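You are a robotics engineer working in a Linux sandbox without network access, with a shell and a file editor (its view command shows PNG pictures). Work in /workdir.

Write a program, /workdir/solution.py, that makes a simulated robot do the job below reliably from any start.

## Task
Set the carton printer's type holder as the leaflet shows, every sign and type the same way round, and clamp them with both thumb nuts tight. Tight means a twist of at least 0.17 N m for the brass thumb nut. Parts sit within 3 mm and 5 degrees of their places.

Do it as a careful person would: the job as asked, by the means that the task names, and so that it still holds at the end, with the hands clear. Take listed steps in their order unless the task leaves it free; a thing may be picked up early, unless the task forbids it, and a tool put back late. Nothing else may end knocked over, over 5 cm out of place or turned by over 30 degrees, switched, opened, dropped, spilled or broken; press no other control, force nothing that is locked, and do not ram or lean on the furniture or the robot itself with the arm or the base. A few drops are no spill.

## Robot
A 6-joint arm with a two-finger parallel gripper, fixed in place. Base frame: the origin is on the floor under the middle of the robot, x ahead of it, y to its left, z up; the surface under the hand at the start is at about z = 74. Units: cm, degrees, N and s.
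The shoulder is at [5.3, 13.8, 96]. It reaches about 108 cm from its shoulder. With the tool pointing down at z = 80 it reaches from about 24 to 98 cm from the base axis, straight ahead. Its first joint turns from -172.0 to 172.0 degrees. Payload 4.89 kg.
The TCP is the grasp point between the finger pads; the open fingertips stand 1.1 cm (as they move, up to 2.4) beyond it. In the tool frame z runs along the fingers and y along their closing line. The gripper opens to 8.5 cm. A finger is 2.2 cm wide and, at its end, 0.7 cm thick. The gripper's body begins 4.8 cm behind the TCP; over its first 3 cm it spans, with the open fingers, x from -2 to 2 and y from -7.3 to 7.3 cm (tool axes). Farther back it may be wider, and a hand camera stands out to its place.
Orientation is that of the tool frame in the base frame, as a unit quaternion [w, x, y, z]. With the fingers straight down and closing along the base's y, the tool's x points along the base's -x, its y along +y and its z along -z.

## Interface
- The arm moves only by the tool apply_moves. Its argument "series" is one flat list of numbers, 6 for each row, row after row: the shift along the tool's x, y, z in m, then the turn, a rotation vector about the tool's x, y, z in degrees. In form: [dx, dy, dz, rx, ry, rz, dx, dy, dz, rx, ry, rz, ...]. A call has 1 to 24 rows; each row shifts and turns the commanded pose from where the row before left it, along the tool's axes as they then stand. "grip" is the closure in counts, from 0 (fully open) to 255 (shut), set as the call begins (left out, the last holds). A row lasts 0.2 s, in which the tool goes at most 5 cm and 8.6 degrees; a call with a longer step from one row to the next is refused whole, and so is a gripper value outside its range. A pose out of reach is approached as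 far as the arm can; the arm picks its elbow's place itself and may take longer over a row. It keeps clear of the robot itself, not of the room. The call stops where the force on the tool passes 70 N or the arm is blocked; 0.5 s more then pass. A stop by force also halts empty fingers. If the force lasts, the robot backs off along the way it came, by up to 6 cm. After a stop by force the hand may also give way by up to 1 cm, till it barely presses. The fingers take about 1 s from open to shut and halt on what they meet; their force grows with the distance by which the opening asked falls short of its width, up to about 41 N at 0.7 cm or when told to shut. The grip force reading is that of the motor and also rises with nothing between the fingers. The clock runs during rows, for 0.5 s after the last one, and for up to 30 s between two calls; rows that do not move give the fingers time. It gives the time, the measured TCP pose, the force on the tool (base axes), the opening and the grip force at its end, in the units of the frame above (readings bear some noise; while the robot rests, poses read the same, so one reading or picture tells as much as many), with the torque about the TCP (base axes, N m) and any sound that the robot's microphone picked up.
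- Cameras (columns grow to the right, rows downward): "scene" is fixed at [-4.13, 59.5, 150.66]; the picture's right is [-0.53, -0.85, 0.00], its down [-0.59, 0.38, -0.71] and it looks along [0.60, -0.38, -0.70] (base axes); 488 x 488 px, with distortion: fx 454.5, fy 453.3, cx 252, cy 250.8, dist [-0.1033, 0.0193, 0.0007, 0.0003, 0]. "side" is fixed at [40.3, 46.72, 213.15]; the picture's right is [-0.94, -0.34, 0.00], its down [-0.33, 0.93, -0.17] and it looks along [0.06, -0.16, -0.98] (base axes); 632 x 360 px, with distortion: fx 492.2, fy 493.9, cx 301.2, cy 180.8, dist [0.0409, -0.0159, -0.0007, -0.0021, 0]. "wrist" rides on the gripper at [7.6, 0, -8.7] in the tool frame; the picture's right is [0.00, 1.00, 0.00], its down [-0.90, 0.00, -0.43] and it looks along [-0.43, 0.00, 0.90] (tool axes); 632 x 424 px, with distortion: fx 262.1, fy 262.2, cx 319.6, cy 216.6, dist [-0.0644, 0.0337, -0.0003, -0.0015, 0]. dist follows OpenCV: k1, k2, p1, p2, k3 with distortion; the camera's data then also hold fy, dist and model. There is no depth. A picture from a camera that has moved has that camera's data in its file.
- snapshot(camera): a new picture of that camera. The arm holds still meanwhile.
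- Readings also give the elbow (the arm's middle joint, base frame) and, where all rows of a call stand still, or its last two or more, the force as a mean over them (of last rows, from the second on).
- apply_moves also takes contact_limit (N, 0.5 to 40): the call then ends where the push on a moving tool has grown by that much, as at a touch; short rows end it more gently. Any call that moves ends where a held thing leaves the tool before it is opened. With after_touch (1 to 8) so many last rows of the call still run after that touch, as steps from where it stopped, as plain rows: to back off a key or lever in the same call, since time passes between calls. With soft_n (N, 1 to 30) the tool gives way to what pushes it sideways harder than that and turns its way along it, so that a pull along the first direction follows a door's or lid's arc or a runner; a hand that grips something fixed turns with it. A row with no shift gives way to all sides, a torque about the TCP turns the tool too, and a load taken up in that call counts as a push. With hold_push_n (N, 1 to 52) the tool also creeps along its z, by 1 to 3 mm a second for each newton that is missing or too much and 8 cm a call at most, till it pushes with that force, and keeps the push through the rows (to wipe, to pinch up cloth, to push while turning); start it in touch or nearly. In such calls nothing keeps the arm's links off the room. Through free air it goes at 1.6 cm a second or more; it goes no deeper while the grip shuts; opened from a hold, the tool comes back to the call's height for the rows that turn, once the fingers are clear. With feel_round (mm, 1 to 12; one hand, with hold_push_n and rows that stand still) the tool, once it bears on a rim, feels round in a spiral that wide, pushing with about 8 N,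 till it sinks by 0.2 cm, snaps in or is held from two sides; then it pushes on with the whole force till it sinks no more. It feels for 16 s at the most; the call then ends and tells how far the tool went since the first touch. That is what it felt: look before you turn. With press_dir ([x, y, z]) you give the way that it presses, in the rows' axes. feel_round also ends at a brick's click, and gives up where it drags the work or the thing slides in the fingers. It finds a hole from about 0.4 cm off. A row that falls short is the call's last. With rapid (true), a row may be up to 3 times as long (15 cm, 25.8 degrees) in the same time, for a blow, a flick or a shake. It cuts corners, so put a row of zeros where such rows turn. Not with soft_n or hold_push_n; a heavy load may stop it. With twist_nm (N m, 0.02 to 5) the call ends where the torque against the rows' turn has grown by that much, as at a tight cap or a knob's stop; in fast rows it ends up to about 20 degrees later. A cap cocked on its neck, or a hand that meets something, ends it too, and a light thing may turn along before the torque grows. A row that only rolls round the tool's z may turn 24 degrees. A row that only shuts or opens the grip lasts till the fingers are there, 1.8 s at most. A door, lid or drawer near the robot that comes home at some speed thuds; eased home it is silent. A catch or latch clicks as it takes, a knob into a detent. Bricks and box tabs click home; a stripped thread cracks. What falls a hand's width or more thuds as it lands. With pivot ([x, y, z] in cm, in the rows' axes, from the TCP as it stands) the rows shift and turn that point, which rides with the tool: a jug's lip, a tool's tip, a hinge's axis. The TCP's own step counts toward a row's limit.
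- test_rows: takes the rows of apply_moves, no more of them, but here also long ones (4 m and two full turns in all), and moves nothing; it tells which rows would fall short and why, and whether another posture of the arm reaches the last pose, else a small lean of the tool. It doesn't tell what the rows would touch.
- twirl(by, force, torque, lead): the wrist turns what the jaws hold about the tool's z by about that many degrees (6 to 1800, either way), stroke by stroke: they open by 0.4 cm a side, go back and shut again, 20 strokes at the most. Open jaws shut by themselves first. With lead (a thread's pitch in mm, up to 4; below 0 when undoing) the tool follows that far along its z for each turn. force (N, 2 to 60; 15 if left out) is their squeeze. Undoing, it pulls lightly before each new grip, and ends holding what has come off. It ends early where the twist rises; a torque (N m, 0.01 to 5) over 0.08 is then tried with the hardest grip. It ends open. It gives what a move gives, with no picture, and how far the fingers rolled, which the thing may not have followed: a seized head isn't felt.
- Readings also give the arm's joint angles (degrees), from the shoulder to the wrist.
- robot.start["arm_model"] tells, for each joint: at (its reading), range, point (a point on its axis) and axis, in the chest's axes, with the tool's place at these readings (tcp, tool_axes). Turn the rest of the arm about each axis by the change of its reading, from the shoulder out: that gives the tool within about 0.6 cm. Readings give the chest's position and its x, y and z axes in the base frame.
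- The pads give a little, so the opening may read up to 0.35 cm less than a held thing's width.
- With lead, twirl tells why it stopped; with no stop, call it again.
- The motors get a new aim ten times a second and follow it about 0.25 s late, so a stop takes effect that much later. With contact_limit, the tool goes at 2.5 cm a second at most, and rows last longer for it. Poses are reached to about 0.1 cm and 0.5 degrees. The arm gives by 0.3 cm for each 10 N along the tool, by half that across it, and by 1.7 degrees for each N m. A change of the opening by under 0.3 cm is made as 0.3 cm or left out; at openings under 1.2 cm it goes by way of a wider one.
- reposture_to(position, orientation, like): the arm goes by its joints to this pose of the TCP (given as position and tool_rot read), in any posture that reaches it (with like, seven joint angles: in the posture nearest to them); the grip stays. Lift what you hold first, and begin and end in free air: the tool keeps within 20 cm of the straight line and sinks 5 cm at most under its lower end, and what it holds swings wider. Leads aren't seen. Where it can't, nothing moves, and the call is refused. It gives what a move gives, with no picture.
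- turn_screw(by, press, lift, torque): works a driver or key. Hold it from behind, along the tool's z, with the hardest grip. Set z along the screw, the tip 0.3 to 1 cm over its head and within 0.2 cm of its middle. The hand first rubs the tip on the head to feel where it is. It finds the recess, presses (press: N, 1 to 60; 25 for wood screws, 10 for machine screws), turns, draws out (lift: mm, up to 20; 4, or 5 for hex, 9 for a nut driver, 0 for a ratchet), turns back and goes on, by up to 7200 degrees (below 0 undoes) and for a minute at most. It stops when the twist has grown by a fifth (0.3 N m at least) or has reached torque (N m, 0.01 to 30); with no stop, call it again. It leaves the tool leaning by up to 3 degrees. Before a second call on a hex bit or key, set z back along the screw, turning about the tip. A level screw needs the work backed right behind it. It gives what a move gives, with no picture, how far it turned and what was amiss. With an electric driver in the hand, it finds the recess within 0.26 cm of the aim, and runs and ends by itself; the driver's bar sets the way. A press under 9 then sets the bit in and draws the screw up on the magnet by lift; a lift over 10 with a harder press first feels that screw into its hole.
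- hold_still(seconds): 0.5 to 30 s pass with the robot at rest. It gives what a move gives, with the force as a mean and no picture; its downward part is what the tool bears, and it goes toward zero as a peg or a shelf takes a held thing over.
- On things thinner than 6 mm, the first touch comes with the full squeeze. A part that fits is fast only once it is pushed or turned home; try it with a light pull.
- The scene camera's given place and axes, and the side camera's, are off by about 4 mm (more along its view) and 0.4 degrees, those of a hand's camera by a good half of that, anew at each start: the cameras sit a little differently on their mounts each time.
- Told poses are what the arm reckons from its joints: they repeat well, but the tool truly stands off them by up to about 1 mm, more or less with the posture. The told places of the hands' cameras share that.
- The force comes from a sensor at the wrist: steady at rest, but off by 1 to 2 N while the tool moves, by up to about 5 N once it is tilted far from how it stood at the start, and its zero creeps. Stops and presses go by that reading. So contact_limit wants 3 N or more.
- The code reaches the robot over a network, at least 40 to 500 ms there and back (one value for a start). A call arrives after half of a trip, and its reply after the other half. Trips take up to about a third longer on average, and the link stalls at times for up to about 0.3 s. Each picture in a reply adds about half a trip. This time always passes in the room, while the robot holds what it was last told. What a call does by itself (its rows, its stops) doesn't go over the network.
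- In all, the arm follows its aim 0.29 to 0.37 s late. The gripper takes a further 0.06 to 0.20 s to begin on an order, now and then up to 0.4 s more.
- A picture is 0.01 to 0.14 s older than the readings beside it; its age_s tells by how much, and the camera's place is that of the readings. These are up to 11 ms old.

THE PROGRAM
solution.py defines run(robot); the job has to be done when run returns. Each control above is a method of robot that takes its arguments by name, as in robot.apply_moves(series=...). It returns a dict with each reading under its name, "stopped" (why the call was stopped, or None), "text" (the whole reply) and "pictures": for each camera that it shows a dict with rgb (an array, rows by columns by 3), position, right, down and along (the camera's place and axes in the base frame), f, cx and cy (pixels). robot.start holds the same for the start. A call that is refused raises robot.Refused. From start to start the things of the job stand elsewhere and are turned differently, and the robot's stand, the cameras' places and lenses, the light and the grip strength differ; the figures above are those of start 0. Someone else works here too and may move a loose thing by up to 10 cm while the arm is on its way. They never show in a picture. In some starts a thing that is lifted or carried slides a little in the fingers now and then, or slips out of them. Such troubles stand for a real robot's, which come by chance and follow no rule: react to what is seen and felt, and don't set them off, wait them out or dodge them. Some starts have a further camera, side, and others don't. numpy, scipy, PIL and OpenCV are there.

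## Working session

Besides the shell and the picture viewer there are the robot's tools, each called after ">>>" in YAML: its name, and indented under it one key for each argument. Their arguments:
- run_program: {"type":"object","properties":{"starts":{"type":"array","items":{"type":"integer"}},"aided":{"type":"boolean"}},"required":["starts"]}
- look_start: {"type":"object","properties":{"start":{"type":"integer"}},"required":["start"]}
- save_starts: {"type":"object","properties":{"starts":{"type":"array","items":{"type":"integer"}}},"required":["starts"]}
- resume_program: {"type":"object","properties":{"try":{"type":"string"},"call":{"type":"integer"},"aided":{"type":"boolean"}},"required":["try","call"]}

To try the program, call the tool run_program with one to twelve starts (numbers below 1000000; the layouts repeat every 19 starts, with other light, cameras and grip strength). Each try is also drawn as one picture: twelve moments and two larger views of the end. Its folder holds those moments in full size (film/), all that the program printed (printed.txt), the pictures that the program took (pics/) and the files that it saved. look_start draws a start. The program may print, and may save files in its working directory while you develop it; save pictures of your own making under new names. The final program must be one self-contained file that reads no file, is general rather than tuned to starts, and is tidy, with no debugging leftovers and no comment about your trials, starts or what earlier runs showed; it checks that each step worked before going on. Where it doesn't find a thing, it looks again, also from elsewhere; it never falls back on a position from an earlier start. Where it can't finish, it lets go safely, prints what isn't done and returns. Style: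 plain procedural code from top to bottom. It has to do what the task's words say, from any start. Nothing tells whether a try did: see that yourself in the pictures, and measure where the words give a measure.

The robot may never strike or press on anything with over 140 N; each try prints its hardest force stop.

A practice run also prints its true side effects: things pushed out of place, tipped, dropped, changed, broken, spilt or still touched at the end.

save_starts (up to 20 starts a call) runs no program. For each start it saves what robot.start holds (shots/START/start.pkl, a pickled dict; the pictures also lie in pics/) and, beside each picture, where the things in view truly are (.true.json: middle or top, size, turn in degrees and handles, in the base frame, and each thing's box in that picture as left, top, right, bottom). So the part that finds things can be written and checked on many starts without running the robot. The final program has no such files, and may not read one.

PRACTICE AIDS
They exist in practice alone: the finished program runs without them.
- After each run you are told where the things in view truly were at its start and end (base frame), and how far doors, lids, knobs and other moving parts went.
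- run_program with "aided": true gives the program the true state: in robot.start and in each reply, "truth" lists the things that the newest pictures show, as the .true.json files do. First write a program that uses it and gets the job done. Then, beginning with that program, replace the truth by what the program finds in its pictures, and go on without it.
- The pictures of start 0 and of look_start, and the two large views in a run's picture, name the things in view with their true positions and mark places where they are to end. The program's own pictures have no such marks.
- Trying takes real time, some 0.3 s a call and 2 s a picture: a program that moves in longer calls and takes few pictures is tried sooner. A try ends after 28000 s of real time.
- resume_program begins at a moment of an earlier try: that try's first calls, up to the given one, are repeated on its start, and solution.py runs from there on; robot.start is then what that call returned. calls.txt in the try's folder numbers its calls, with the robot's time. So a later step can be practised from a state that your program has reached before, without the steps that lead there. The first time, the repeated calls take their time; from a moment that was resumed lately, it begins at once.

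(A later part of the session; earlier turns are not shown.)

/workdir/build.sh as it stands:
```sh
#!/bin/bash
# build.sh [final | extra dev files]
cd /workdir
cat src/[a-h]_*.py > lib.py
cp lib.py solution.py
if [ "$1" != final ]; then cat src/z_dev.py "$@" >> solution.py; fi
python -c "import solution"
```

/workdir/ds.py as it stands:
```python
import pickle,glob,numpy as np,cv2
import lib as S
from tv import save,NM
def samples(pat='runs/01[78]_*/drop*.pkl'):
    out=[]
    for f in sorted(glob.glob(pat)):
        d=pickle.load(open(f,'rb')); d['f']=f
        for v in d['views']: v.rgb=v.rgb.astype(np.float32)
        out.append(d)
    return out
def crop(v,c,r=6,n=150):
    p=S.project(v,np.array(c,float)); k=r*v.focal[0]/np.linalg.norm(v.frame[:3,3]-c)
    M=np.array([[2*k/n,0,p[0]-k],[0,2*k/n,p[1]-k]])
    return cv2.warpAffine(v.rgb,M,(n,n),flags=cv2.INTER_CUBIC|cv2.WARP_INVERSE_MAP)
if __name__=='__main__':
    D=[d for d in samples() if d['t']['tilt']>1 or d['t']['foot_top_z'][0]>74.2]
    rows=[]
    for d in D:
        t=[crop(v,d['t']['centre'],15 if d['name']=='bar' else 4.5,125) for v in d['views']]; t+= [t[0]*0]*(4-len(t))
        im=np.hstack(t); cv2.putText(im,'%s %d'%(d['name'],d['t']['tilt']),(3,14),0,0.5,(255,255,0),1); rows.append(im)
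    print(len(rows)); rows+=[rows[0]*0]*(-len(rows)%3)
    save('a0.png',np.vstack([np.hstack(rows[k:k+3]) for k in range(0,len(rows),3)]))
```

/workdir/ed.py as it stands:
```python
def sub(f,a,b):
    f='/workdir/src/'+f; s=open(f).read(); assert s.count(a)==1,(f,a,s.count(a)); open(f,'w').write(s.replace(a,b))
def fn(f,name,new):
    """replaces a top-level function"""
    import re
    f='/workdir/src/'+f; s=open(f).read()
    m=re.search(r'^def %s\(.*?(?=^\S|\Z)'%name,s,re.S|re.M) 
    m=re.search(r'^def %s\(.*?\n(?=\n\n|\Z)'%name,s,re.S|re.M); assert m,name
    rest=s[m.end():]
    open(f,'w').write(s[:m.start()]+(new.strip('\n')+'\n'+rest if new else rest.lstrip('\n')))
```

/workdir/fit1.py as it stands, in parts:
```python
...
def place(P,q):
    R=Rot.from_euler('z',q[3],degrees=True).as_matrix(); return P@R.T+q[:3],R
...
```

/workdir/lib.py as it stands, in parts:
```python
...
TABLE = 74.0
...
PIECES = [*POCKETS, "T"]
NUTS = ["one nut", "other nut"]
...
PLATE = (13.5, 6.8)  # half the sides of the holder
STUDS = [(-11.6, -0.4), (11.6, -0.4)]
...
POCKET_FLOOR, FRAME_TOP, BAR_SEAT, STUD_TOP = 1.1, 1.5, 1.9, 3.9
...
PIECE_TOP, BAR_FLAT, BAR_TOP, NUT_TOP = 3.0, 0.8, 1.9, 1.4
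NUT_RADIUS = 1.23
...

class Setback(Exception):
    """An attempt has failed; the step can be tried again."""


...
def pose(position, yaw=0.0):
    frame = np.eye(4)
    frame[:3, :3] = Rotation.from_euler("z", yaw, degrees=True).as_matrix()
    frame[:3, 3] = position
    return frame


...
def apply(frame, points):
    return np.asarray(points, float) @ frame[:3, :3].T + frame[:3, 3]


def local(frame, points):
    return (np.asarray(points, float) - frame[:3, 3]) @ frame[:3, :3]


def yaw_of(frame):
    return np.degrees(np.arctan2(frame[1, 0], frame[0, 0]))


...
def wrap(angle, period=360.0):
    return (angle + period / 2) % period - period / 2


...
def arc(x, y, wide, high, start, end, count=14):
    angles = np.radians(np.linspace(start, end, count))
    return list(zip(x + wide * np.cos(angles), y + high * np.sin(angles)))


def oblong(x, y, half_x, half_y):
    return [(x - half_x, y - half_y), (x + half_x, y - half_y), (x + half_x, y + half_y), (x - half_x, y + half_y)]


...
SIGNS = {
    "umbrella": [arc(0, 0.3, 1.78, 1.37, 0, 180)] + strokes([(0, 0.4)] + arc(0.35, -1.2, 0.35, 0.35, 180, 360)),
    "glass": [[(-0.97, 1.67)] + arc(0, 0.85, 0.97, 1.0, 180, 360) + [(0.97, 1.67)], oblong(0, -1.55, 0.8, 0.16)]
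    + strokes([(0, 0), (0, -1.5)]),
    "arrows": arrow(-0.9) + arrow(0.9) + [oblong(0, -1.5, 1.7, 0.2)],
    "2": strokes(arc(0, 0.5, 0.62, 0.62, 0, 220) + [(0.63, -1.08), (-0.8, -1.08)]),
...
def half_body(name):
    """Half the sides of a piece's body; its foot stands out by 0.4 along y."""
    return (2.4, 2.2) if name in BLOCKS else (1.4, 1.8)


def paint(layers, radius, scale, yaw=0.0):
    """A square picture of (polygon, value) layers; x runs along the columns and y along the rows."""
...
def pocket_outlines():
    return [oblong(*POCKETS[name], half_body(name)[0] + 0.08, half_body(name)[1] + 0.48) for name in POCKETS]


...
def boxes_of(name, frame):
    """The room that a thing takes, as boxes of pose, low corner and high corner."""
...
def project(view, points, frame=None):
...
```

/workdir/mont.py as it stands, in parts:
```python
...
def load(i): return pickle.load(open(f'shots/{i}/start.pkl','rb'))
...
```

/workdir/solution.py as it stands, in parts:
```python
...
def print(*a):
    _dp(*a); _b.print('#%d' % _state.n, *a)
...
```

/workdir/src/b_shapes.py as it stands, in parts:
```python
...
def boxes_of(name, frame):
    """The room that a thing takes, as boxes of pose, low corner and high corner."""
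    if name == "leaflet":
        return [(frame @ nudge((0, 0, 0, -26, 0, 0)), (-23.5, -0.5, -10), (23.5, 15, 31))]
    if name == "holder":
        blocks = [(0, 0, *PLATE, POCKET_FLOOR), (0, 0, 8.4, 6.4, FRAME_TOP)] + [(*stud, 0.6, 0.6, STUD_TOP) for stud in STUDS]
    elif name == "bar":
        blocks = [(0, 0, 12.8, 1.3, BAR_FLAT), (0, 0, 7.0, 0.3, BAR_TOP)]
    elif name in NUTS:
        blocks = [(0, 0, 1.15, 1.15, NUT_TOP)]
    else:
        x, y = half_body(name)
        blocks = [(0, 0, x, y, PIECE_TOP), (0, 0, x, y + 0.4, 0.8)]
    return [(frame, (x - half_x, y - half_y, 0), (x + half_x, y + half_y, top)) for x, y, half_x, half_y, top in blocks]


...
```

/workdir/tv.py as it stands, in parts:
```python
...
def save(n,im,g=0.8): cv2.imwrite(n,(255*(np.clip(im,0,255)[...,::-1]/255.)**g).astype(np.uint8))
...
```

View /workdir/a0.png

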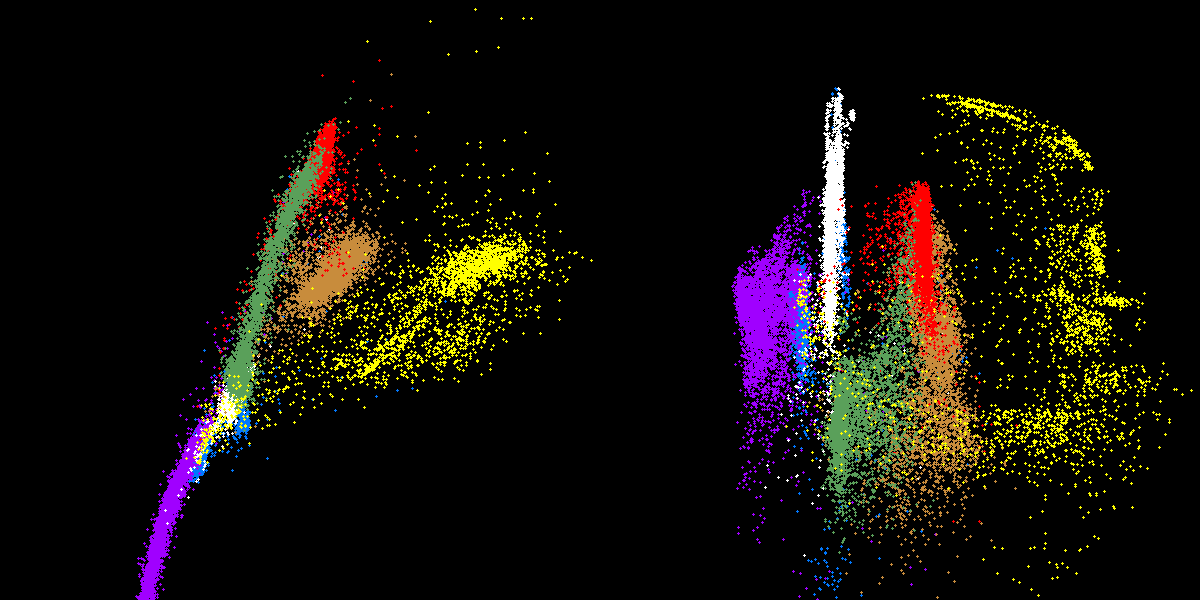

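```bash
cd /workdir && export OMP_NUM_THREADS=1 && cat > src/d_tumble.py <<'E'
# ---------------------------------------------------------------- things that lie any way round

def within(polygons, points):
    mask = paint([(polygon, 1.0) for polygon in polygons], 14, 12)
    index = np.clip(np.round(points[..., :2] * 12).astype(int) + len(mask) // 2, 0, len(mask) - 1)
    return mask[index[..., 1], index[..., 0]] > 0.5


def material_at(name, points):
    """What a thing is made of at points of its own frame."""
    if name in PIECES:
        return np.where(points[:, 2] < 2.65, WOOD, np.where(within(SIGNS[name], points), INK, RUBBER))
    if name == "holder":
        blue = (points[:, 2] > POCKET_FLOOR + 0.05) & (np.abs(points[:, 0]) < 9) & ~within(pocket_outlines(), points)
        return np.where(blue, PLASTIC, STEEL)
    return np.full(len(points), STEEL if name == "bar" else YELLOW if name in NUTS else OTHER)


@lru_cache(None)
def skin(name, spacing):
    """Points spread over a part's surface, measured from its middle, with their outward areas and their materials."""
    if name in NUTS:
        prisms = [(arc(0, 0, radius, radius, 0, 360, 13)[1:], low, high)
                  for radius, low, high in ((0.7, 0.0, 0.4), (NUT_RADIUS, 0.4, NUT_TOP))]
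    elif name == "bar":
        prisms = [(oblong(0, 0, 12.8, 1.3), 0.0, BAR_FLAT), (oblong(0, 0, 7.0, 0.3), BAR_FLAT, BAR_TOP)]
    else:
        x, y = half_body(name)
        prisms = [(oblong(0, 0, x, y + 0.4), 0.0, 0.8), (oblong(0, 0, x, y), 0.8, 2.85)]

    def spread(low, high):
        count = max(1, round((high - low) / spacing))
        return low + (np.arange(count) + 0.5) / count * (high - low), (high - low) / count

    rows = []
    for polygon, low, high in prisms:
        corners = np.array(polygon)
        (xs, wide), (ys, long), (zs, tall) = map(spread, (*corners.min(0), low), (*corners.max(0), high))
        cap = np.array(list(product(xs, ys)))
        rows += [(x, y, z, 0, 0, way * wide * long) for x, y in cap[within([polygon], cap)] for z, way in ((low, -1), (high, 1))]
        for a, b in zip(corners, np.roll(corners, -1, axis=0)):
            steps, step = spread(0, np.linalg.norm(b - a))
            x, y = (b - a) / np.linalg.norm(b - a)
            rows += [(a[0] + x * along, a[1] + y * along, z, y * step * tall, -x * step * tall, 0) for along in steps for z in zs]
    points, areas = np.hsplit(np.array(rows, np.float32), 2)
    probes = points + 0.1 * areas / np.linalg.norm(areas, axis=1, keepdims=True)
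    bare = ~np.any([within([polygon], probes) & (low < probes[:, 2]) & (probes[:, 2] < high) for polygon, low, high in prisms], 0)
    lift = np.float32((0, 0, top_of(name) / 2))
    corners = np.float32([(*corner, z) for polygon, low, high in prisms for corner in polygon for z in (low, high)])
    return SimpleNamespace(points=points[bare] - lift, areas=areas[bare], materials=material_at(name, points[bare]),
                           hull=np.vstack([points[bare], corners]) - lift)


def top_of(name):
    return NUT_TOP if name in NUTS else BAR_TOP if name == "bar" else PIECE_TOP


def evidence(view, things):
    """Compares a picture, straightened, with the known things. For each pixel it gives their depth, and by how much
    each material would explain its colour better than they do."""
    lens = np.array([[200.0, 0, 250], [0, 200, 165], [0, 0, 1]])
    pixels = np.stack([*np.meshgrid(np.arange(500), np.arange(330)), np.ones((330, 500))], -1)
    eye, rays = view.frame[:3, 3], pixels @ np.linalg.inv(lens).T @ view.frame[:3, :3].T
    depth = (TABLE - eye[2]) / np.minimum(rays[..., 2], -0.01)
    known = np.where(depth < 50, CLOTH, OTHER)
    for name, (frame, low, high) in [(name, box) for name in things for box in boxes_of(name, things[name])] + [
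            ("hand", box) for box in view.solids]:
        start, ways = local(frame, eye), rays @ frame[:3, :3] + 1e-9
        first, second = (low - start) / ways, (high - start) / ways
        enter = np.minimum(first, second).max(-1)
        hit = (enter < np.maximum(first, second).min(-1)) & (0 < enter) & (enter < depth)
        depth[hit], known[hit] = enter[hit], material_at(name, start + ways[hit] * enter[hit, None])
    source = project(view, eye + rays).astype(np.float32)
    colours = cv2.remap(cv2.GaussianBlur(view.rgb, None, 0.8), source[..., 0], source[..., 1], cv2.INTER_LINEAR)
    known[~colours.any(-1)] = OTHER
    tones = np.log(colours + 6) @ np.array([[1, -1, 0], [0, 1, -1], [0, 1, 0]]).T
    tones -= np.median(tones[known == CLOTH], axis=0)
    fits = np.array([1 / (1 + np.sum(((tones - tone[:3]) / tone[3:]) ** 2, -1) ** 2) for tone in TONES])
    gains = (fits - np.take_along_axis(fits, np.minimum(known, len(fits) - 1)[None], 0)) * (known != OTHER)
    gains[:, [0, -1]] = gains[:, :, [0, -1]] = 0
    return SimpleNamespace(eye=eye, lens=lens @ view.frame[:3, :3].T, depth=depth.astype(np.float32),
                           gains=gains.astype(np.float32))


def ground_map(things, middle):
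    """Heights of the table and the known things round a place, a pixel to the millimetre."""
    layers = []
    for name, thing in things.items():
        for frame, low, high in boxes_of(name, thing) if name != "leaflet" else []:
            corners = apply(frame, list(product(*zip(low, high))))
            outline = cv2.convexHull(np.float32(corners[:, :2] - middle))[:, 0]
            layers.append((corners[:, 2].max(), outline, corners[:, 2].max()))
    for pocket in pocket_outlines():
        outline = apply(things["holder"], [(*corner, 0) for corner in pocket])[:, :2] - middle
        layers.append((TABLE + FRAME_TOP + 0.01, outline, TABLE + POCKET_FLOOR))
    heights = paint([(outline, height - TABLE) for _, outline, height in sorted(layers, key=lambda layer: layer[0])], 40, 10)
    return TABLE + cv2.erode(heights, np.ones((3, 3)))


def rate(shape, turns, places, ground, middle, sights):
    """Lays a part on the ground at each turn and place. Returns where its middle comes to lie, and the area by which
    it explains the pictures better, less a little for lying high."""
    count = len(turns)
    hull = (turns.reshape(-1, 3) @ shape.hull.T).reshape(count, 3, -1)
    cells = np.clip((hull[:, :2] + (places[:, :2, None] - middle[:, None])) * 10 + len(ground) / 2, 0, len(ground) - 1).astype(int)
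    places = np.column_stack([places[:, :2], (ground[cells[:, 1], cells[:, 0]] - hull[:, 2]).max(1)])
    total = np.zeros(count)
    for sight in sights:
        seen = ((sight.lens @ turns).astype(np.float32).reshape(-1, 3) @ shape.points.T).reshape(count, 3, -1)
        seen += ((places - sight.eye) @ sight.lens.T)[..., None]
        depth = np.maximum(seen[:, 2], 1)
        rows, columns = (np.clip(seen[:, axis] / depth + 0.5, 0, size - 1).astype(int)
                         for axis, size in zip((1, 0), sight.depth.shape))
        eyes = np.einsum("nij,ni->nj", turns, sight.eye - places).astype(np.float32)
        areas = np.maximum(eyes @ shape.areas.T - (shape.points * shape.areas).sum(1), 0) / depth
        total += (areas * sight.gains[shape.materials, rows, columns] * (depth < sight.depth[rows, columns] + 0.3)).sum(1)
    size = np.linalg.norm(shape.areas, axis=1).sum() / 4
    return places, total / len(sights) / size - 0.03 * (places[:, 2] - TABLE)


def locate(name, views, things, middle):
    """The pose in which a part best explains what the pictures show besides the known things, and its rating.
    Many random poses are improved step by step, and fewer are kept each time."""
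    rng = np.random.default_rng(0)
    sights, ground = [evidence(view, things) for view in views], ground_map(things, middle)
    fine = 0.14 if name in NUTS else 0.4 if name == "bar" else 0.28
    cells = np.array(list(product(*[np.arange(-20, 20.1, 0.5)] * 2, np.arange(0.7, 6.5)))) + (*middle, TABLE)
    votes = 0
    for sight in sights:
        seen = (cells - sight.eye) @ sight.lens.T
        gains = cv2.blur(sight.gains[np.unique(skin(name, fine).materials)].max(0), (11, 11))
        votes += map_coordinates(gains, (seen[:, 1::-1] / seen[:, 2:]).T, order=0)
    places = cells[rng.choice(np.argsort(-votes)[:800 if name == "bar" else 200], 12000)]
    sides = Rotation.create_group("O").as_matrix()
    turns = Rotation.from_euler("z", rng.uniform(0, 360, (len(places), 1)), degrees=True).as_matrix() @ rng.choice(sides, len(places))
    turns[::2] = Rotation.random(len(places) // 2, rng).as_matrix()
    lever = np.abs(skin(name, fine).points).max(0)
    lever = np.hypot(np.roll(lever, 1), np.roll(lever, -1))

    def rated(turns, places, spacing):
        parts = [rate(skin(name, spacing), turns[first:first + 200], places[first:first + 200], ground, middle, sights)
                 for first in range(0, len(turns), 200)]
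        return map(np.concatenate, zip(*parts))

    places, ratings = rated(turns, places, 2.5 * fine)
    for keep, stride in [(300, 0.6), (200, 0.5), (120, 0.4), (60, 0.4), (30, 0.3), (20, 0.25), (8, None),
                         (40, 0.25), (20, 0.2), (10, 0.15), (6, 0.12), (4, 0.1), (3, 0.07), (2, 0.05), (2, 0.04)]:
        best = np.argsort(-ratings)[:keep]
        turns, places = turns[best, None], places[best, None]
        if stride is None:
            turns, places = turns @ sides, places + np.zeros((len(sides), 3))
        else:
            jolts = rng.normal(0, stride, (keep, max(12, 900 // keep), 6))
            jolts *= rng.random(jolts.shape) < 0.6
            jolts[:, 0] = 0
            swings = Rotation.from_rotvec((jolts[..., 3:] / lever).reshape(-1, 3)).as_matrix().reshape(keep, -1, 3, 3)
            turns, places = turns @ swings, places + (turns @ (jolts[..., :3, None] * (4 if name == "bar" else 1, 1, 1)[0]))[..., 0]
        brood = turns.shape[1]
        turns = turns.reshape(-1, 3, 3)
        places, ratings = rated(turns, places.reshape(-1, 3), fine if keep < 50 else 2.5 * fine)
        if stride is not None:
            best = np.arange(keep) * brood + ratings.reshape(keep, brood).argmax(1)
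            turns, places, ratings = turns[best], places[best], ratings[best]
    best = ratings.argmax()
    frame = pose(places[best])
    frame[:3, :3] = turns[best]
    return frame @ pose((0, 0, -top_of(name) / 2)), ratings[best]


E
python - <<'E'
from ed import *
sub('a_head.py','''

class Setback''','''
# Materials, and how they look beside the table's cloth: the logarithms of red over green, of green over blue
# and of the brightness, followed by how far each of these may be off.
CLOTH, PLASTIC, STEEL, WOOD, RUBBER, INK, YELLOW, OTHER = range(8)
TONES = np.array([[0.0, 0.0, -0.1, 0.08, 0.08, 2.0], [-0.17, -0.15, 0.0, 0.2, 0.13, 2.0], [0.11, 0.13, 0.3, 0.08, 0.08, 2.0],
                  [0.35, 0.53, -0.2, 0.13, 0.24, 2.0], [0.58, 0.49, 0.35, 0.16, 0.16, 1.3], [0.22, 0.2, -0.7, 0.25, 0.2, 0.65],
                  [0.3, 0.95, 0.0, 0.26, 0.5, 2.5]])


class Setback''')
sub('d_tumble.py','(turns @ (jolts[..., :3, None] * (4 if name == "bar" else 1, 1, 1)[0]))[..., 0]','(turns @ (jolts[..., :3] * (4 if name == "bar" else 1, 1, 1))[..., None])[..., 0]')
E
./build.sh && cat > t15.py <<'E'
from ds import *
import sys,time
from lib import *
def draw(v,name,F,c,r,n=125):
    im=crop(v,c,r,n); p0=project(v,np.array(c,float)); k=r*v.focal[0]/np.linalg.norm(v.frame[:3,3]-c)
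    for f,lo,hi in boxes_of(name,F):
        C=np.array(list(product(*zip(lo,hi)))); P=((project(v,apply(f,C))-p0+k)*n/2/k*16).astype(int)
        for i in range(8):
            for b in (1,2,4):
                if not i&b: cv2.line(im,tuple(map(int,P[i])),tuple(map(int,P[i|b])),(0,255,0) if i&1 else (255,0,255),1,shift=4)
    return im
if __name__=='__main__':
  D=samples(); half=int(sys.argv[1]); runs=sorted({d['f'].split('/')[1] for d in D})[half::2]; res={}
  for run in runs:
    fix={}
    for d in [d for d in D if run in d['f']]:
        name=d['name']; fix.pop(name,None); th={**d['things'],**fix}; th.pop(name,None); t=time.time()
        F,q=locate(name,d['views'],th,d['place']); fix[name]=F
        T=d['t']; c=apply(F,(0,0,top_of(name)/2)); tilt=np.degrees(np.arccos(np.clip(F[2,2],-1,1)))
        print(d['f'][9:-4],'%-9s q %.2f'%(name,q),'err',(c-T['centre']-(0.04,0.13,0)).round(1),'tilt %.0f/%d'%(tilt,T['tilt']),'dyaw %.0f'%wrap(yaw_of(F)-T['yaw']),'z %.1f'%T['centre'][2],'%.0fs'%(time.time()-t),flush=True)
        res[d['f']]=F
  pickle.dump(res,open(f'loc{half}.pkl','wb'))
E
(python t15.py 0 > o0.txt 2>&1 & python t15.py 1 > o1.txt 2>&1; wait); cat o0.txt o1.txt
```

```text
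start6/drop00 one nut   q 1.00 err [-0.1 -0.2  0.3] tilt 34/0 dyaw -115 z 74.7 10s
start6/drop01 one nut   q 0.96 err [-0.1 -0.2  0.3] tilt 34/0 dyaw 112 z 74.7 10s
start6/drop02 one nut   q 0.93 err [-0.2 -0.1  0.3] tilt 33/0 dyaw 77 z 74.7 10s
start6/drop03 other nut q 0.84 err [-2.   6.5  1.1] tilt 1/0 dyaw 134 z 74.7 10s
start14/drop00 R         q 0.68 err [-0.1 -0.2  0. ] tilt 0/0 dyaw 1 z 75.5 9s
start14/drop01 R         q 0.52 err [-0.  -0.2 -0.1] tilt 3/0 dyaw 0 z 77.1 9s
start14/drop02 bar       q 0.46 err [-21.9 -14.   -4.2] tilt 164/2 dyaw -175 z 79.3 11s
start14/drop03 one nut   q 1.04 err [-0.  -0.2  0.2] tilt 21/0 dyaw 157 z 74.7 7s
start14/drop04 one nut   q 0.68 err [ 0.  -0.1 -0.1] tilt 141/133 dyaw 108 z 75.4 8s
start14/drop05 other nut q 0.75 err [ 0.1 -0.   0.2] tilt 30/0 dyaw -95 z 76.3 10s
start16/drop00 2         q 0.58 err [ 0.  -0.2  0. ] tilt 1/0 dyaw -0 z 76.6 9s
start16/drop01 7         q 0.71 err [-0.1 -0.1 -0.1] tilt 2/0 dyaw -1 z 77.1 10s
start16/drop02 4         q 0.37 err [-0.  -0.2  0.6] tilt 48/50 dyaw -5 z 78.4 10s
start16/drop03 R         q 0.85 err [-0.  -0.1 -0.1] tilt 179/180 dyaw 179 z 75.5 10s
start16/drop04 bar       q 1.14 err [-0.2 -0.2  0.2] tilt 9/0 dyaw -180 z 74.9 12s
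start16/drop05 bar       q 0.51 err [-15.8  -8.3   0.1] tilt 169/132 dyaw -175 z 74.9 13s
start16/drop06 one nut   q 0.98 err [-0.1 -0.2  0. ] tilt 4/180 dyaw -93 z 74.7 11s
start16/drop07 other nut q 0.90 err [-0.1  0.  -0.1] tilt 35/0 dyaw -54 z 76.3 12s
start18/drop00 bar       q 1.20 err [-0.2 -0.2  0.3] tilt 10/0 dyaw -0 z 74.9 12s
start18/drop01 bar       q 0.67 err [-0.1 -0.4 -0.1] tilt 132/0 dyaw 180 z 79.0 13s
start18/drop02 one nut   q 0.84 err [-0.1 -0.1  0. ] tilt 1/180 dyaw -143 z 75.8 9s
start18/drop03 other nut q 1.02 err [ 0.1 -0.1  0.2] tilt 17/0 dyaw 4 z 74.7 11s
start18/drop04 other nut q 0.84 err [ 0.1 -0.2 -0.2] tilt 10/167 dyaw 129 z 76.1 10s
start10/drop00 umbrella  q 0.67 err [-0.1 -0.1  0.1] tilt 20/19 dyaw -1 z 76.2 13s
start10/drop01 glass     q 0.64 err [-0.1 -0.1 -0. ] tilt 34/32 dyaw 1 z 78.1 12s
start10/drop02 arrows    q 0.79 err [ 0. -0. -0.] tilt 14/15 dyaw 1 z 76.3 10s
start10/drop03 2         q 0.91 err [-0.1 -0.3 -0.1] tilt 179/180 dyaw 2 z 75.5 9s
start10/drop04 F         q 0.23 err [-0.  -0.7  0.2] tilt 74/57 dyaw 79 z 76.4 9s
start10/drop05 7         q 0.61 err [-0.1 -0.1 -0.2] tilt 2/0 dyaw 1 z 77.1 8s
start10/drop06 4         q 0.71 err [-0.1 -0.1  0. ] tilt 1/0 dyaw -1 z 75.5 9s
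start10/drop07 4         q 0.75 err [-0.1 -0.1  0. ] tilt 2/0 dyaw 1 z 75.5 9s
start10/drop08 R         q 0.53 err [-0.2  0.   0.2] tilt 6/0 dyaw -1 z 75.5 10s
start10/drop09 one nut   q 0.92 err [-0.1 -0.1  0.2] tilt 20/0 dyaw -114 z 75.8 7s
start10/drop10 other nut q 0.94 err [-0.  -0.3  0.2] tilt 28/180 dyaw -37 z 74.7 10s
start15/drop00 2         q 0.74 err [-0.1 -0.1  0. ] tilt 90/90 dyaw 155 z 75.4 9s
start15/drop01 bar       q 1.29 err [-0.2 -0.2  0.3] tilt 11/0 dyaw 180 z 74.9 15s
start15/drop02 bar       q 0.51 err [-11.3  -9.9   0.1] tilt 165/132 dyaw -170 z 74.9 14s
start15/drop03 one nut   q 0.72 err [ 0.1  0.2 -0.1] tilt 80/90 dyaw -4 z 75.3 9s
start15/drop04 other nut q 0.99 err [ 0.  -0.1  0.2] tilt 19/180 dyaw 80 z 74.7 10s
start17/drop00 F         q 0.65 err [-0.  -0.2  0.1] tilt 2/0 dyaw 1 z 75.5 9s
start17/drop01 F         q 0.60 err [-0.  -0.1 -0.1] tilt 1/0 dyaw -1 z 77.1 8s
start17/drop02 7         q 0.76 err [ 0.  -0.2  0. ] tilt 91/90 dyaw 180 z 75.4 9s
start17/drop03 4         q 0.69 err [ 0.  -0.2  0. ] tilt 1/0 dyaw 1 z 76.6 9s
start17/drop04 R         q 0.79 err [ 0.  -0.2  0. ] tilt 90/90 dyaw -169 z 75.4 9s
start17/drop05 bar       q 1.22 err [-0.2 -0.2  0.2] tilt 9/0 dyaw 180 z 74.9 13s
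start17/drop06 bar       q 1.09 err [ 0.2 -0.1  0.1] tilt 124/132 dyaw 0 z 74.9 12s
start17/drop07 one nut   q 0.59 err [ 14.6 -23.4   0.4] tilt 43/0 dyaw -98 z 74.7 10s
```

```bash
cd /workdir && export OMP_NUM_THREADS=1 && python - <<'E'
from ed import *
sub('d_tumble.py','''    probes = points + 0.1 * areas / np.linalg.norm(areas, axis=1, keepdims=True)
    bare = ~np.any([within([polygon], probes) & (low < probes[:, 2]) & (probes[:, 2] < high) for polygon, low, high in prisms], 0)
''','''    ways = Rotation.random(600, 0).apply((0, 0, 1))
    shown = ways @ areas.T > 0
    for reach in (0.0, 0.15, 0.3, 0.5, 0.8, 1.2):
        probes = points + 0.05 * np.sign(areas) + reach * ways[:, None]
        for polygon, low, high in prisms:
            beyond = (points[:, 2] + 0.01 * np.sign(areas[:, 2]) < low) | (points[:, 2] + 0.01 * np.sign(areas[:, 2]) > high) | (areas[:, 2] != 0)
            shown &= ~(within([polygon], probes) & (low < probes[..., 2]) & (probes[..., 2] < high) & beyond)
    bare = shown.any(0)
''')
sub('d_tumble.py',"hull=np.vstack([points[bare], corners]) - lift)","hull=np.vstack([points[bare], corners]) - lift, ways=ways, shown=shown[:, bare])")
sub('d_tumble.py',"(shape.points * shape.areas).sum(1), 0) / depth","(shape.points * shape.areas).sum(1), 0) / depth\n        areas *= shape.shown[(eyes @ shape.ways.T).argmax(1)]")
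sub('d_tumble.py',"(fits - np.take_along_axis(fits, np.minimum(known, len(fits) - 1)[None], 0)) *","(fits - np.maximum(0.4, np.take_along_axis(fits, np.minimum(known, len(fits) - 1)[None], 0))) *")
E
./build.sh && cat > t16.py <<'E'
from ds import *
from lib import *
import sys
D={d['f'][9:-4]:d for d in samples()}
rows=[]
for key in sys.argv[1:]:
    d=D[key]; th=dict(d['things']); th.pop(d['name'],None); r=[]
    for v in d['views']:
        g=evidence(v,th).gains[STEEL if d['name']=='bar' else YELLOW]; r.append(cv2.resize(np.dstack([np.maximum(-g,0)*200,np.maximum(g,0)*400,(g==0)*80.]),None,fx=.75,fy=.75))
    rows.append(np.hstack((r+[r[0]*0])[:4]))
save('a0.png',np.vstack(rows),1)
E
python t16.py start14/drop02 start16/drop05 start15/drop02 start18/drop01
```

```text
(no output)
```

View /workdir/a0.png

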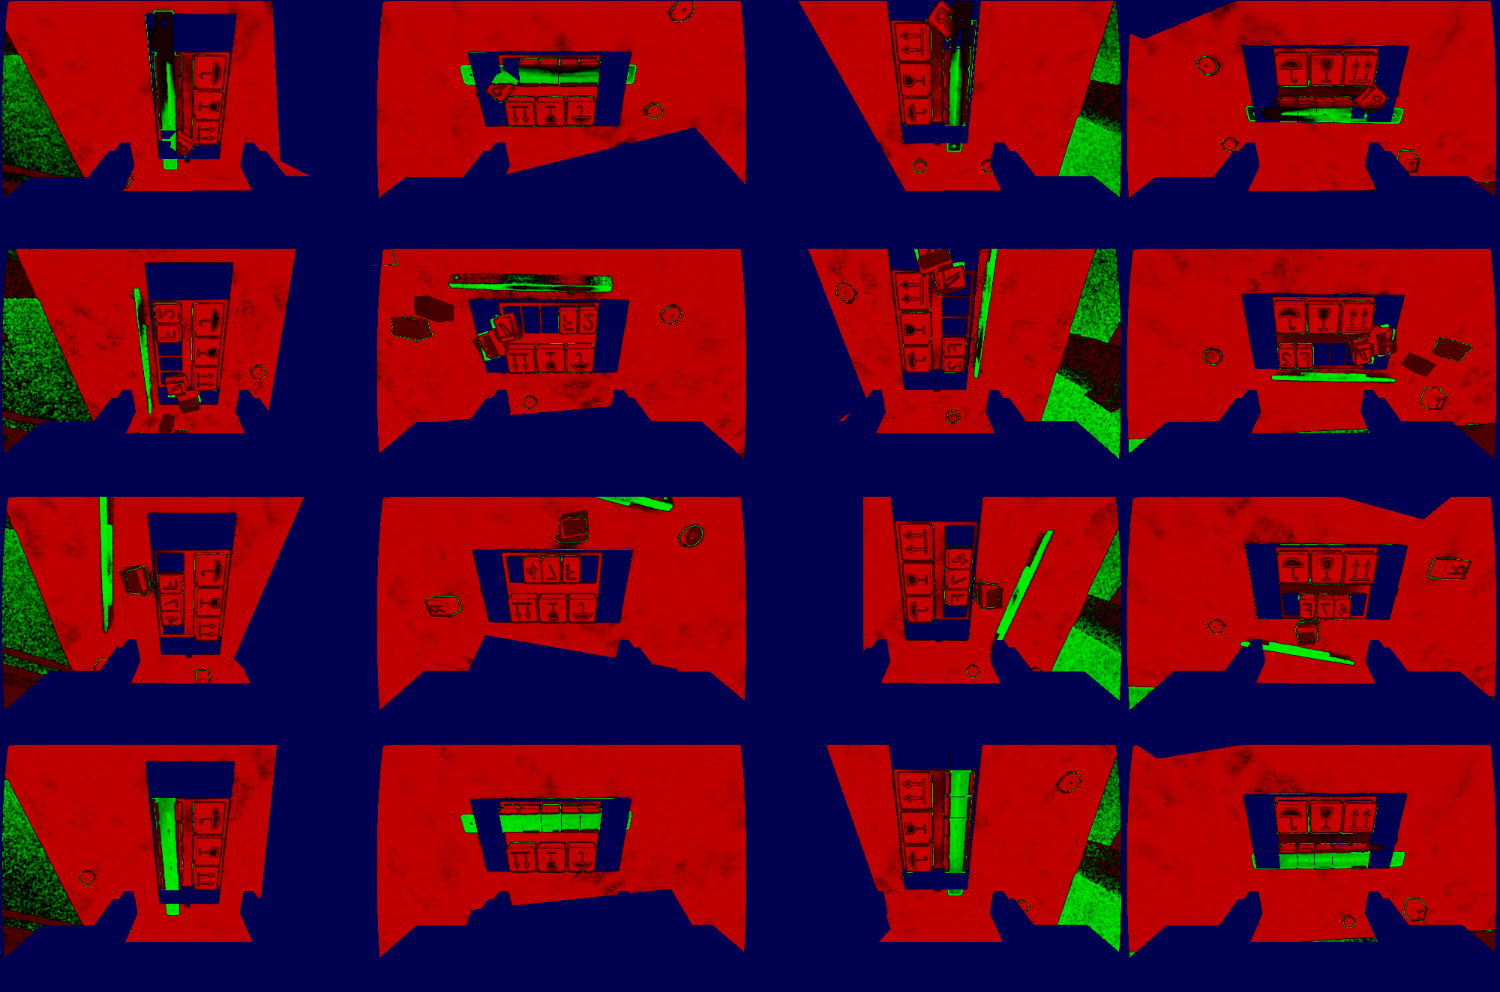

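```bash
cd /workdir && export OMP_NUM_THREADS=1 && python - <<'E'
from ed import *
sub('a_head.py',"[0.11, 0.13, 0.3, 0.08, 0.08, 2.0]","[0.13, 0.16, 0.3, 0.1, 0.11, 2.0]")
sub('d_tumble.py',"    gains = (fits - np.max","""    strange = (known == OTHER) | (known == CLOTH) & (cv2.blur(fits[CLOTH], (5, 5)) < 0.6)
    known[cv2.morphologyEx(np.uint8(strange), cv2.MORPH_OPEN, cv2.getStructuringElement(cv2.MORPH_ELLIPSE, (91, 91))) > 0] = OTHER
    gains = (fits - np.max""")
sub('d_tumble.py',"- 0.03 * (places[:, 2] - TABLE)","- 0.03 * (places[:, 2] - TABLE)")
E
./build.sh && cat > r15.sh <<'E'
export OMP_NUM_THREADS=1; (python t15.py 0 $@ > o0.txt 2>&1 & python t15.py 1 $@ > o1.txt 2>&1; wait); cat o0.txt o1.txt | sort -k2,2 -s | cut -c6-
E
sh r15.sh
```

```text
16/drop00 2         q 0.25 err [ 0.  -0.1  0. ] tilt 1/0 dyaw 0 z 76.6 11s
10/drop03 2         q 0.48 err [-0.1 -0.3 -0.1] tilt 179/180 dyaw -0 z 75.5 10s
15/drop00 2         q 0.37 err [-0.1 -0.2  0. ] tilt 89/90 dyaw -1 z 75.4 11s
16/drop02 4         q 0.06 err [ 0.3  0.3 -0.6] tilt 76/50 dyaw 120 z 78.4 10s
10/drop06 4         q 0.32 err [-0.1 -0.1  0. ] tilt 0/0 dyaw -1 z 75.5 10s
10/drop07 4         q 0.34 err [-0.1 -0.1  0. ] tilt 1/0 dyaw 1 z 75.5 10s
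17/drop03 4         q 0.31 err [ 0.1 -0.1  0. ] tilt 0/0 dyaw 0 z 76.6 10s
16/drop01 7         q 0.33 err [-0.  -0.1 -0.1] tilt 2/0 dyaw -0 z 77.1 10s
10/drop05 7         q 0.27 err [-0.1 -0.1 -0.1] tilt 2/0 dyaw 1 z 77.1 11s
17/drop02 7         q 0.37 err [ 0.  -0.2  0. ] tilt 90/90 dyaw -179 z 75.4 10s
10/drop04 F         q -0.02 err [ 0.1 -0.7 -0.2] tilt 94/57 dyaw 80 z 76.4 10s
17/drop00 F         q 0.30 err [-0.1 -0.2  0. ] tilt 0/0 dyaw -1 z 75.5 9s
17/drop01 F         q 0.26 err [-0.  -0.1 -0.1] tilt 2/0 dyaw 0 z 77.1 11s
14/drop00 R         q 0.31 err [ 0.  -0.2  0. ] tilt 1/0 dyaw 2 z 75.5 10s
14/drop01 R         q 0.18 err [-0.  -0.2 -0.1] tilt 3/0 dyaw 1 z 77.1 10s
16/drop03 R         q 0.42 err [-0.  -0.1 -0.1] tilt 179/180 dyaw -1 z 75.5 10s
10/drop08 R         q 0.20 err [-0.1  0.1  0.2] tilt 5/0 dyaw -3 z 75.5 10s
17/drop04 R         q 0.38 err [ 0.  -0.3  0. ] tilt 90/90 dyaw -18 z 75.4 10s
10/drop02 arrows    q 0.36 err [ 0. -0. -0.] tilt 14/15 dyaw -1 z 76.3 15s
14/drop02 bar       q 0.28 err [-0.2 -0.   0.1] tilt 5/2 dyaw -0 z 79.3 14s
16/drop04 bar       q 0.70 err [-0.3 -0.2  0.3] tilt 11/0 dyaw -180 z 74.9 12s
16/drop05 bar       q 0.11 err [0.3 0.3 0.3] tilt 108/132 dyaw -180 z 74.9 13s
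18/drop00 bar       q 0.73 err [-0.1 -0.2  0.1] tilt 1/0 dyaw -0 z 74.9 12s
18/drop01 bar       q 0.35 err [-0.  -0.2  0.2] tilt 4/0 dyaw 180 z 79.0 12s
15/drop01 bar       q 0.72 err [-0.2 -0.2  0.1] tilt 2/0 dyaw -0 z 74.9 13s
15/drop02 bar       q 0.26 err [0.1 0.1 0.1] tilt 120/132 dyaw -0 z 74.9 13s
17/drop05 bar       q 0.74 err [-0.2 -0.1  0.1] tilt 0/0 dyaw 180 z 74.9 13s
17/drop06 bar       q 0.66 err [0.1 0.  0.1] tilt 3/132 dyaw 1 z 74.9 12s
10/drop01 glass     q 0.24 err [-0.1 -0.1 -0. ] tilt 34/32 dyaw 1 z 78.1 18s
6/drop00 one nut   q 0.52 err [-0.1 -0.1  0.1] tilt 7/0 dyaw 11 z 74.7 15s
6/drop01 one nut   q 0.48 err [-0.1 -0.   0.1] tilt 9/0 dyaw 124 z 74.7 14s
6/drop02 one nut   q 0.45 err [-0.1 -0.   0.1] tilt 6/0 dyaw -135 z 74.7 13s
14/drop03 one nut   q 0.52 err [ 0.  -0.1  0.1] tilt 10/0 dyaw -176 z 74.7 9s
14/drop04 one nut   q 0.24 err [ 0.  -0.1 -0.1] tilt 135/133 dyaw -170 z 75.4 8s
16/drop06 one nut   q 0.47 err [ 0.  -0.1  0. ] tilt 180/180 dyaw -122 z 74.7 11s
18/drop02 one nut   q 0.39 err [-0.  -0.1  0.1] tilt 173/180 dyaw -73 z 75.8 10s
10/drop09 one nut   q 0.43 err [-0.1 -0.1  0. ] tilt 3/0 dyaw 51 z 75.8 9s
15/drop03 one nut   q 0.30 err [ 0.   0.2 -0.1] tilt 89/90 dyaw -180 z 75.3 8s
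17/drop07 one nut   q 0.20 err [ 14.  -22.5   0.1] tilt 5/0 dyaw -170 z 74.7 11s
6/drop03 other nut q 0.32 err [-2.1  6.6  1.2] tilt 174/0 dyaw 16 z 74.7 11s
14/drop05 other nut q 0.29 err [-0.1 -0.  -0. ] tilt 9/0 dyaw 42 z 76.3 10s
16/drop07 other nut q 0.36 err [-0.1 -0.1 -0.1] tilt 14/0 dyaw 167 z 76.3 10s
18/drop03 other nut q 0.53 err [ 0.1 -0.1  0.1] tilt 8/0 dyaw -49 z 74.7 11s
18/drop04 other nut q 0.38 err [ 0.  -0.1 -0.3] tilt 3/167 dyaw -3 z 76.1 11s
10/drop10 other nut q 0.48 err [-0.  -0.1  0. ] tilt 0/180 dyaw -94 z 74.7 13s
15/drop04 other nut q 0.51 err [ 0.  -0.1  0.1] tilt 6/180 dyaw 75 z 74.7 11s
10/drop00 umbrella  q 0.30 err [-0.2 -0.1  0.1] tilt 20/19 dyaw -1 z 76.2 15s
```

```bash
cd /workdir && export OMP_NUM_THREADS=1 && cat > t17.py <<'E'
from ds import *
from lib import *
D={d['f'][9:-4]:d for d in samples()}; L={**pickle.load(open('loc0.pkl','rb')),**pickle.load(open('loc1.pkl','rb'))}
rows=[]
for key in ['start15/drop03','start14/drop04','start16/drop06','start15/drop04','start18/drop03']:
    d=D[key]; r=[np.clip(crop(v,d['t']['centre'],2.0,280)*1.5,0,255) for v in d['views']]
    rows.append(np.hstack((r+[r[0]*0])[:4]))
save('a0.png',np.vstack(rows))
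E
python t17.py
```

```text
(no output)
```

View /workdir/a0.png

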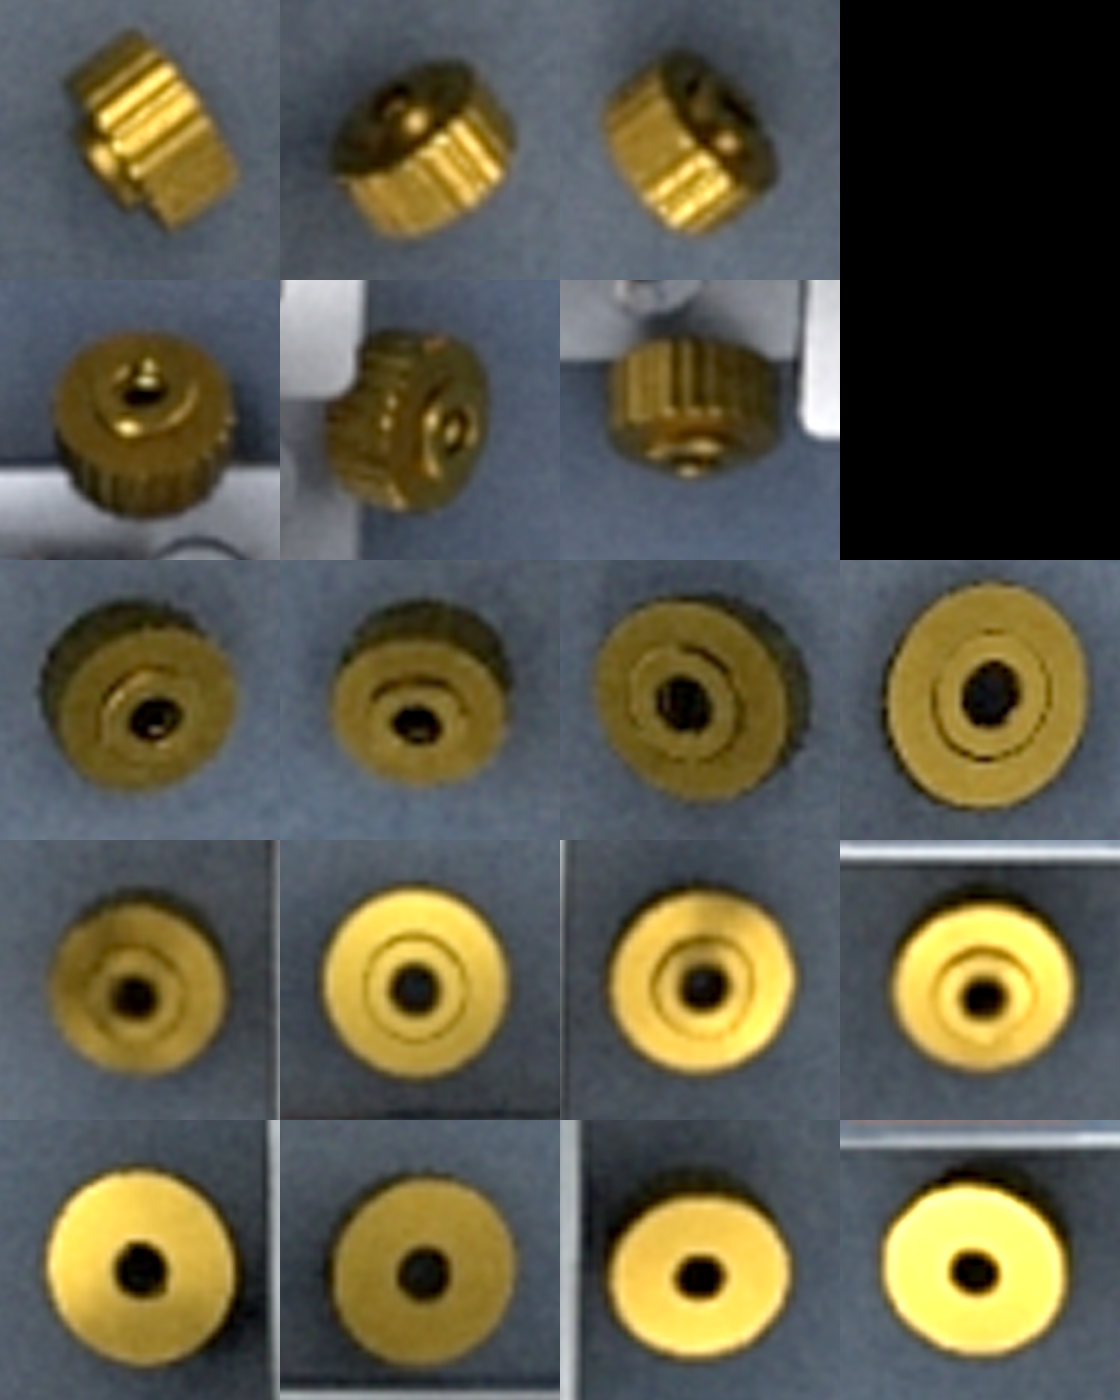

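```bash
cd /workdir && export OMP_NUM_THREADS=1 && python - <<'E'
from ed import *
sub('d_tumble.py',"((0.7, 0.0, 0.4), (NUT_RADIUS, 0.4, NUT_TOP))","((0.7, 0.0, 0.2), (NUT_RADIUS, 0.2, NUT_TOP))")
sub('b_shapes.py',"[(0, 0, *PLATE, POCKET_FLOOR), (0, 0, 8.4, 6.4, FRAME_TOP)] + [(*stud, 0.6, 0.6, STUD_TOP) for stud in STUDS]",
"[(0, 0, *PLATE, POCKET_FLOOR), (0, 0, 8.4, 6.4, FRAME_TOP)]\n        blocks += [(*stud, half, half, top) for stud in STUDS for half, top in ((0.7, BAR_SEAT), (0.3, STUD_TOP))]")
sub('d_tumble.py','''    places = np.column_stack([places[:, :2], (ground[cells[:, 1], cells[:, 0]] - hull[:, 2]).max(1)])
''','''    needs = ground[cells[:, 1], cells[:, 0]] - hull[:, 2]
    places = np.column_stack([places[:, :2], needs.max(1)])
    gaps = 5 * np.maximum(needs.max(1, keepdims=True) - needs - 0.03, 0)
    support = np.min([(x * hull[:, 0] + y * hull[:, 1] - gaps).max(1) for x, y in arc(0, 0, 1, 1, 0, 315, 8)], axis=0)
''')
sub('d_tumble.py',"- 0.03 * (places[:, 2] - TABLE)","+ 0.1 * np.clip(support, -0.6, 0.2)")
sub('d_tumble.py','''            turns, places = turns @ sides, places + np.zeros((len(sides), 3))''','''            turns, places = turns @ others, places + np.zeros((len(others), 3))''')
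sub('d_tumble.py','''    turns = Rotation.from_euler("z", rng''','''    others = np.vstack([sides, Rotation.from_rotvec(np.kron(np.arange(15, 360, 15)[:, None], np.eye(3)), degrees=True).as_matrix()])
    turns = Rotation.from_euler("z", rng''')
sub('d_tumble.py',"""(40, 0.25), (20, 0.2),""","""(200, 0.2), (100, 0.2), (40, 0.2), (20, 0.2),""")
sub('d_tumble.py',"np.maximum(0.4, np.take","np.maximum(0.25, np.take")
E
./build.sh && sh r15.sh
```

```text
16/drop00 2         q 0.47 err [ 0.  -0.1  0. ] tilt 1/0 dyaw 0 z 76.6 11s
10/drop03 2         q 0.70 err [-0.1 -0.3 -0.1] tilt 179/180 dyaw -178 z 75.5 10s
15/drop00 2         q 0.57 err [-0.1 -0.1  0. ] tilt 89/90 dyaw -3 z 75.4 10s
16/drop02 4         q 0.36 err [ 0.1 -0.3 -0.3] tilt 71/50 dyaw 173 z 78.4 10s
10/drop06 4         q 0.53 err [-0.1 -0.1  0. ] tilt 0/0 dyaw -1 z 75.5 12s
10/drop07 4         q 0.56 err [-0.1 -0.1  0. ] tilt 1/0 dyaw 0 z 75.5 10s
17/drop03 4         q 0.56 err [ 0.1 -0.2  0.1] tilt 1/0 dyaw 0 z 76.6 10s
16/drop01 7         q 0.58 err [-0.1 -0.1 -0.1] tilt 1/0 dyaw -1 z 77.1 12s
10/drop05 7         q 0.50 err [-0.1 -0.1 -0.1] tilt 2/0 dyaw 1 z 77.1 12s
17/drop02 7         q 0.57 err [ 0.  -0.2 -0. ] tilt 90/90 dyaw -88 z 75.4 10s
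10/drop04 F         q 0.17 err [-0.  -0.7  0.2] tilt 75/57 dyaw 78 z 76.4 13s
17/drop00 F         q 0.49 err [-0.1 -0.2  0.1] tilt 2/0 dyaw 1 z 75.5 9s
17/drop01 F         q 0.50 err [-0.  -0.1 -0.1] tilt 1/0 dyaw 0 z 77.1 10s
14/drop00 R         q 0.51 err [ 0.  -0.2  0. ] tilt 1/0 dyaw 1 z 75.5 11s
14/drop01 R         q 0.42 err [-0.  -0.2 -0.1] tilt 2/0 dyaw -0 z 77.1 10s
16/drop03 R         q 0.64 err [-0.  -0.1 -0.1] tilt 179/180 dyaw -1 z 75.5 12s
10/drop08 R         q 0.40 err [-0.1  0.1  0.2] tilt 5/0 dyaw -1 z 75.5 12s
17/drop04 R         q 0.59 err [ 0.  -0.2  0. ] tilt 90/90 dyaw 144 z 75.4 10s
10/drop02 arrows    q 0.60 err [ 0.  -0.1  0. ] tilt 15/15 dyaw 2 z 76.3 14s
14/drop02 bar       q 0.59 err [0.  0.1 0.3] tilt 20/2 dyaw -1 z 79.3 14s
16/drop04 bar       q 0.95 err [-0.2 -0.2  0.2] tilt 9/0 dyaw 0 z 74.9 12s
16/drop05 bar       q 0.26 err [0.3 0.3 0.3] tilt 108/132 dyaw -180 z 74.9 14s
18/drop00 bar       q 0.98 err [-0.2 -0.1  0.2] tilt 2/0 dyaw 0 z 74.9 12s
18/drop01 bar       q 0.66 err [-0.1 -0.2  0.3] tilt 8/0 dyaw -1 z 79.0 13s
15/drop01 bar       q 0.98 err [-0.2 -0.2  0.1] tilt 2/0 dyaw -0 z 74.9 14s
15/drop02 bar       q 0.40 err [0.2 0.1 0.2] tilt 119/132 dyaw -0 z 74.9 12s
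17/drop05 bar       q 1.00 err [-0.2 -0.1  0.1] tilt 0/0 dyaw 180 z 74.9 12s
17/drop06 bar       q 0.92 err [0.1 0.  0.1] tilt 3/132 dyaw 1 z 74.9 12s
10/drop01 glass     q 0.53 err [-0.1 -0.1 -0.1] tilt 33/32 dyaw 1 z 78.1 14s
6/drop00 one nut   q 0.71 err [-0.1 -0.1  0.1] tilt 6/0 dyaw -170 z 74.7 13s
6/drop01 one nut   q 0.67 err [-0.1 -0.1  0.1] tilt 6/0 dyaw 116 z 74.7 11s
6/drop02 one nut   q 0.64 err [-0.1 -0.   0.1] tilt 5/0 dyaw 95 z 74.7 12s
14/drop03 one nut   q 0.71 err [ 0.  -0.   0.1] tilt 6/0 dyaw -179 z 74.7 10s
14/drop04 one nut   q 0.42 err [ 0.1 -0.1 -0. ] tilt 131/133 dyaw -130 z 75.4 10s
16/drop06 one nut   q 0.66 err [-0.1 -0.2  0. ] tilt 1/180 dyaw 176 z 74.7 11s
18/drop02 one nut   q 0.60 err [ 0.  -0.1  0. ] tilt 180/180 dyaw -121 z 75.8 9s
10/drop09 one nut   q 0.64 err [-0.1 -0.1  0.1] tilt 5/0 dyaw -105 z 75.8 11s
15/drop03 one nut   q 0.46 err [ 0.  -0.  -0.1] tilt 86/90 dyaw -2 z 75.3 10s
17/drop07 one nut   q 0.37 err [ 13.9 -22.4   0.2] tilt 20/0 dyaw 103 z 74.7 11s
6/drop03 other nut q 0.53 err [-2.1  6.6  1.1] tilt 179/0 dyaw -84 z 74.7 12s
14/drop05 other nut q 0.52 err [-0.  -0.1  0. ] tilt 13/0 dyaw 25 z 76.3 14s
16/drop07 other nut q 0.60 err [-0.1 -0.  -0.2] tilt 21/0 dyaw -153 z 76.3 12s
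18/drop03 other nut q 0.72 err [ 0.  -0.1  0.1] tilt 6/0 dyaw -49 z 74.7 11s
18/drop04 other nut q 0.60 err [ 0.1 -0.1 -0.2] tilt 4/167 dyaw 177 z 76.1 13s
10/drop10 other nut q 0.67 err [-0.  -0.1  0. ] tilt 1/180 dyaw 27 z 74.7 14s
15/drop04 other nut q 0.70 err [-0.  -0.1  0. ] tilt 3/180 dyaw 72 z 74.7 11s
10/drop00 umbrella  q 0.52 err [-0.2 -0.1  0.1] tilt 19/19 dyaw -0 z 76.2 15s
```

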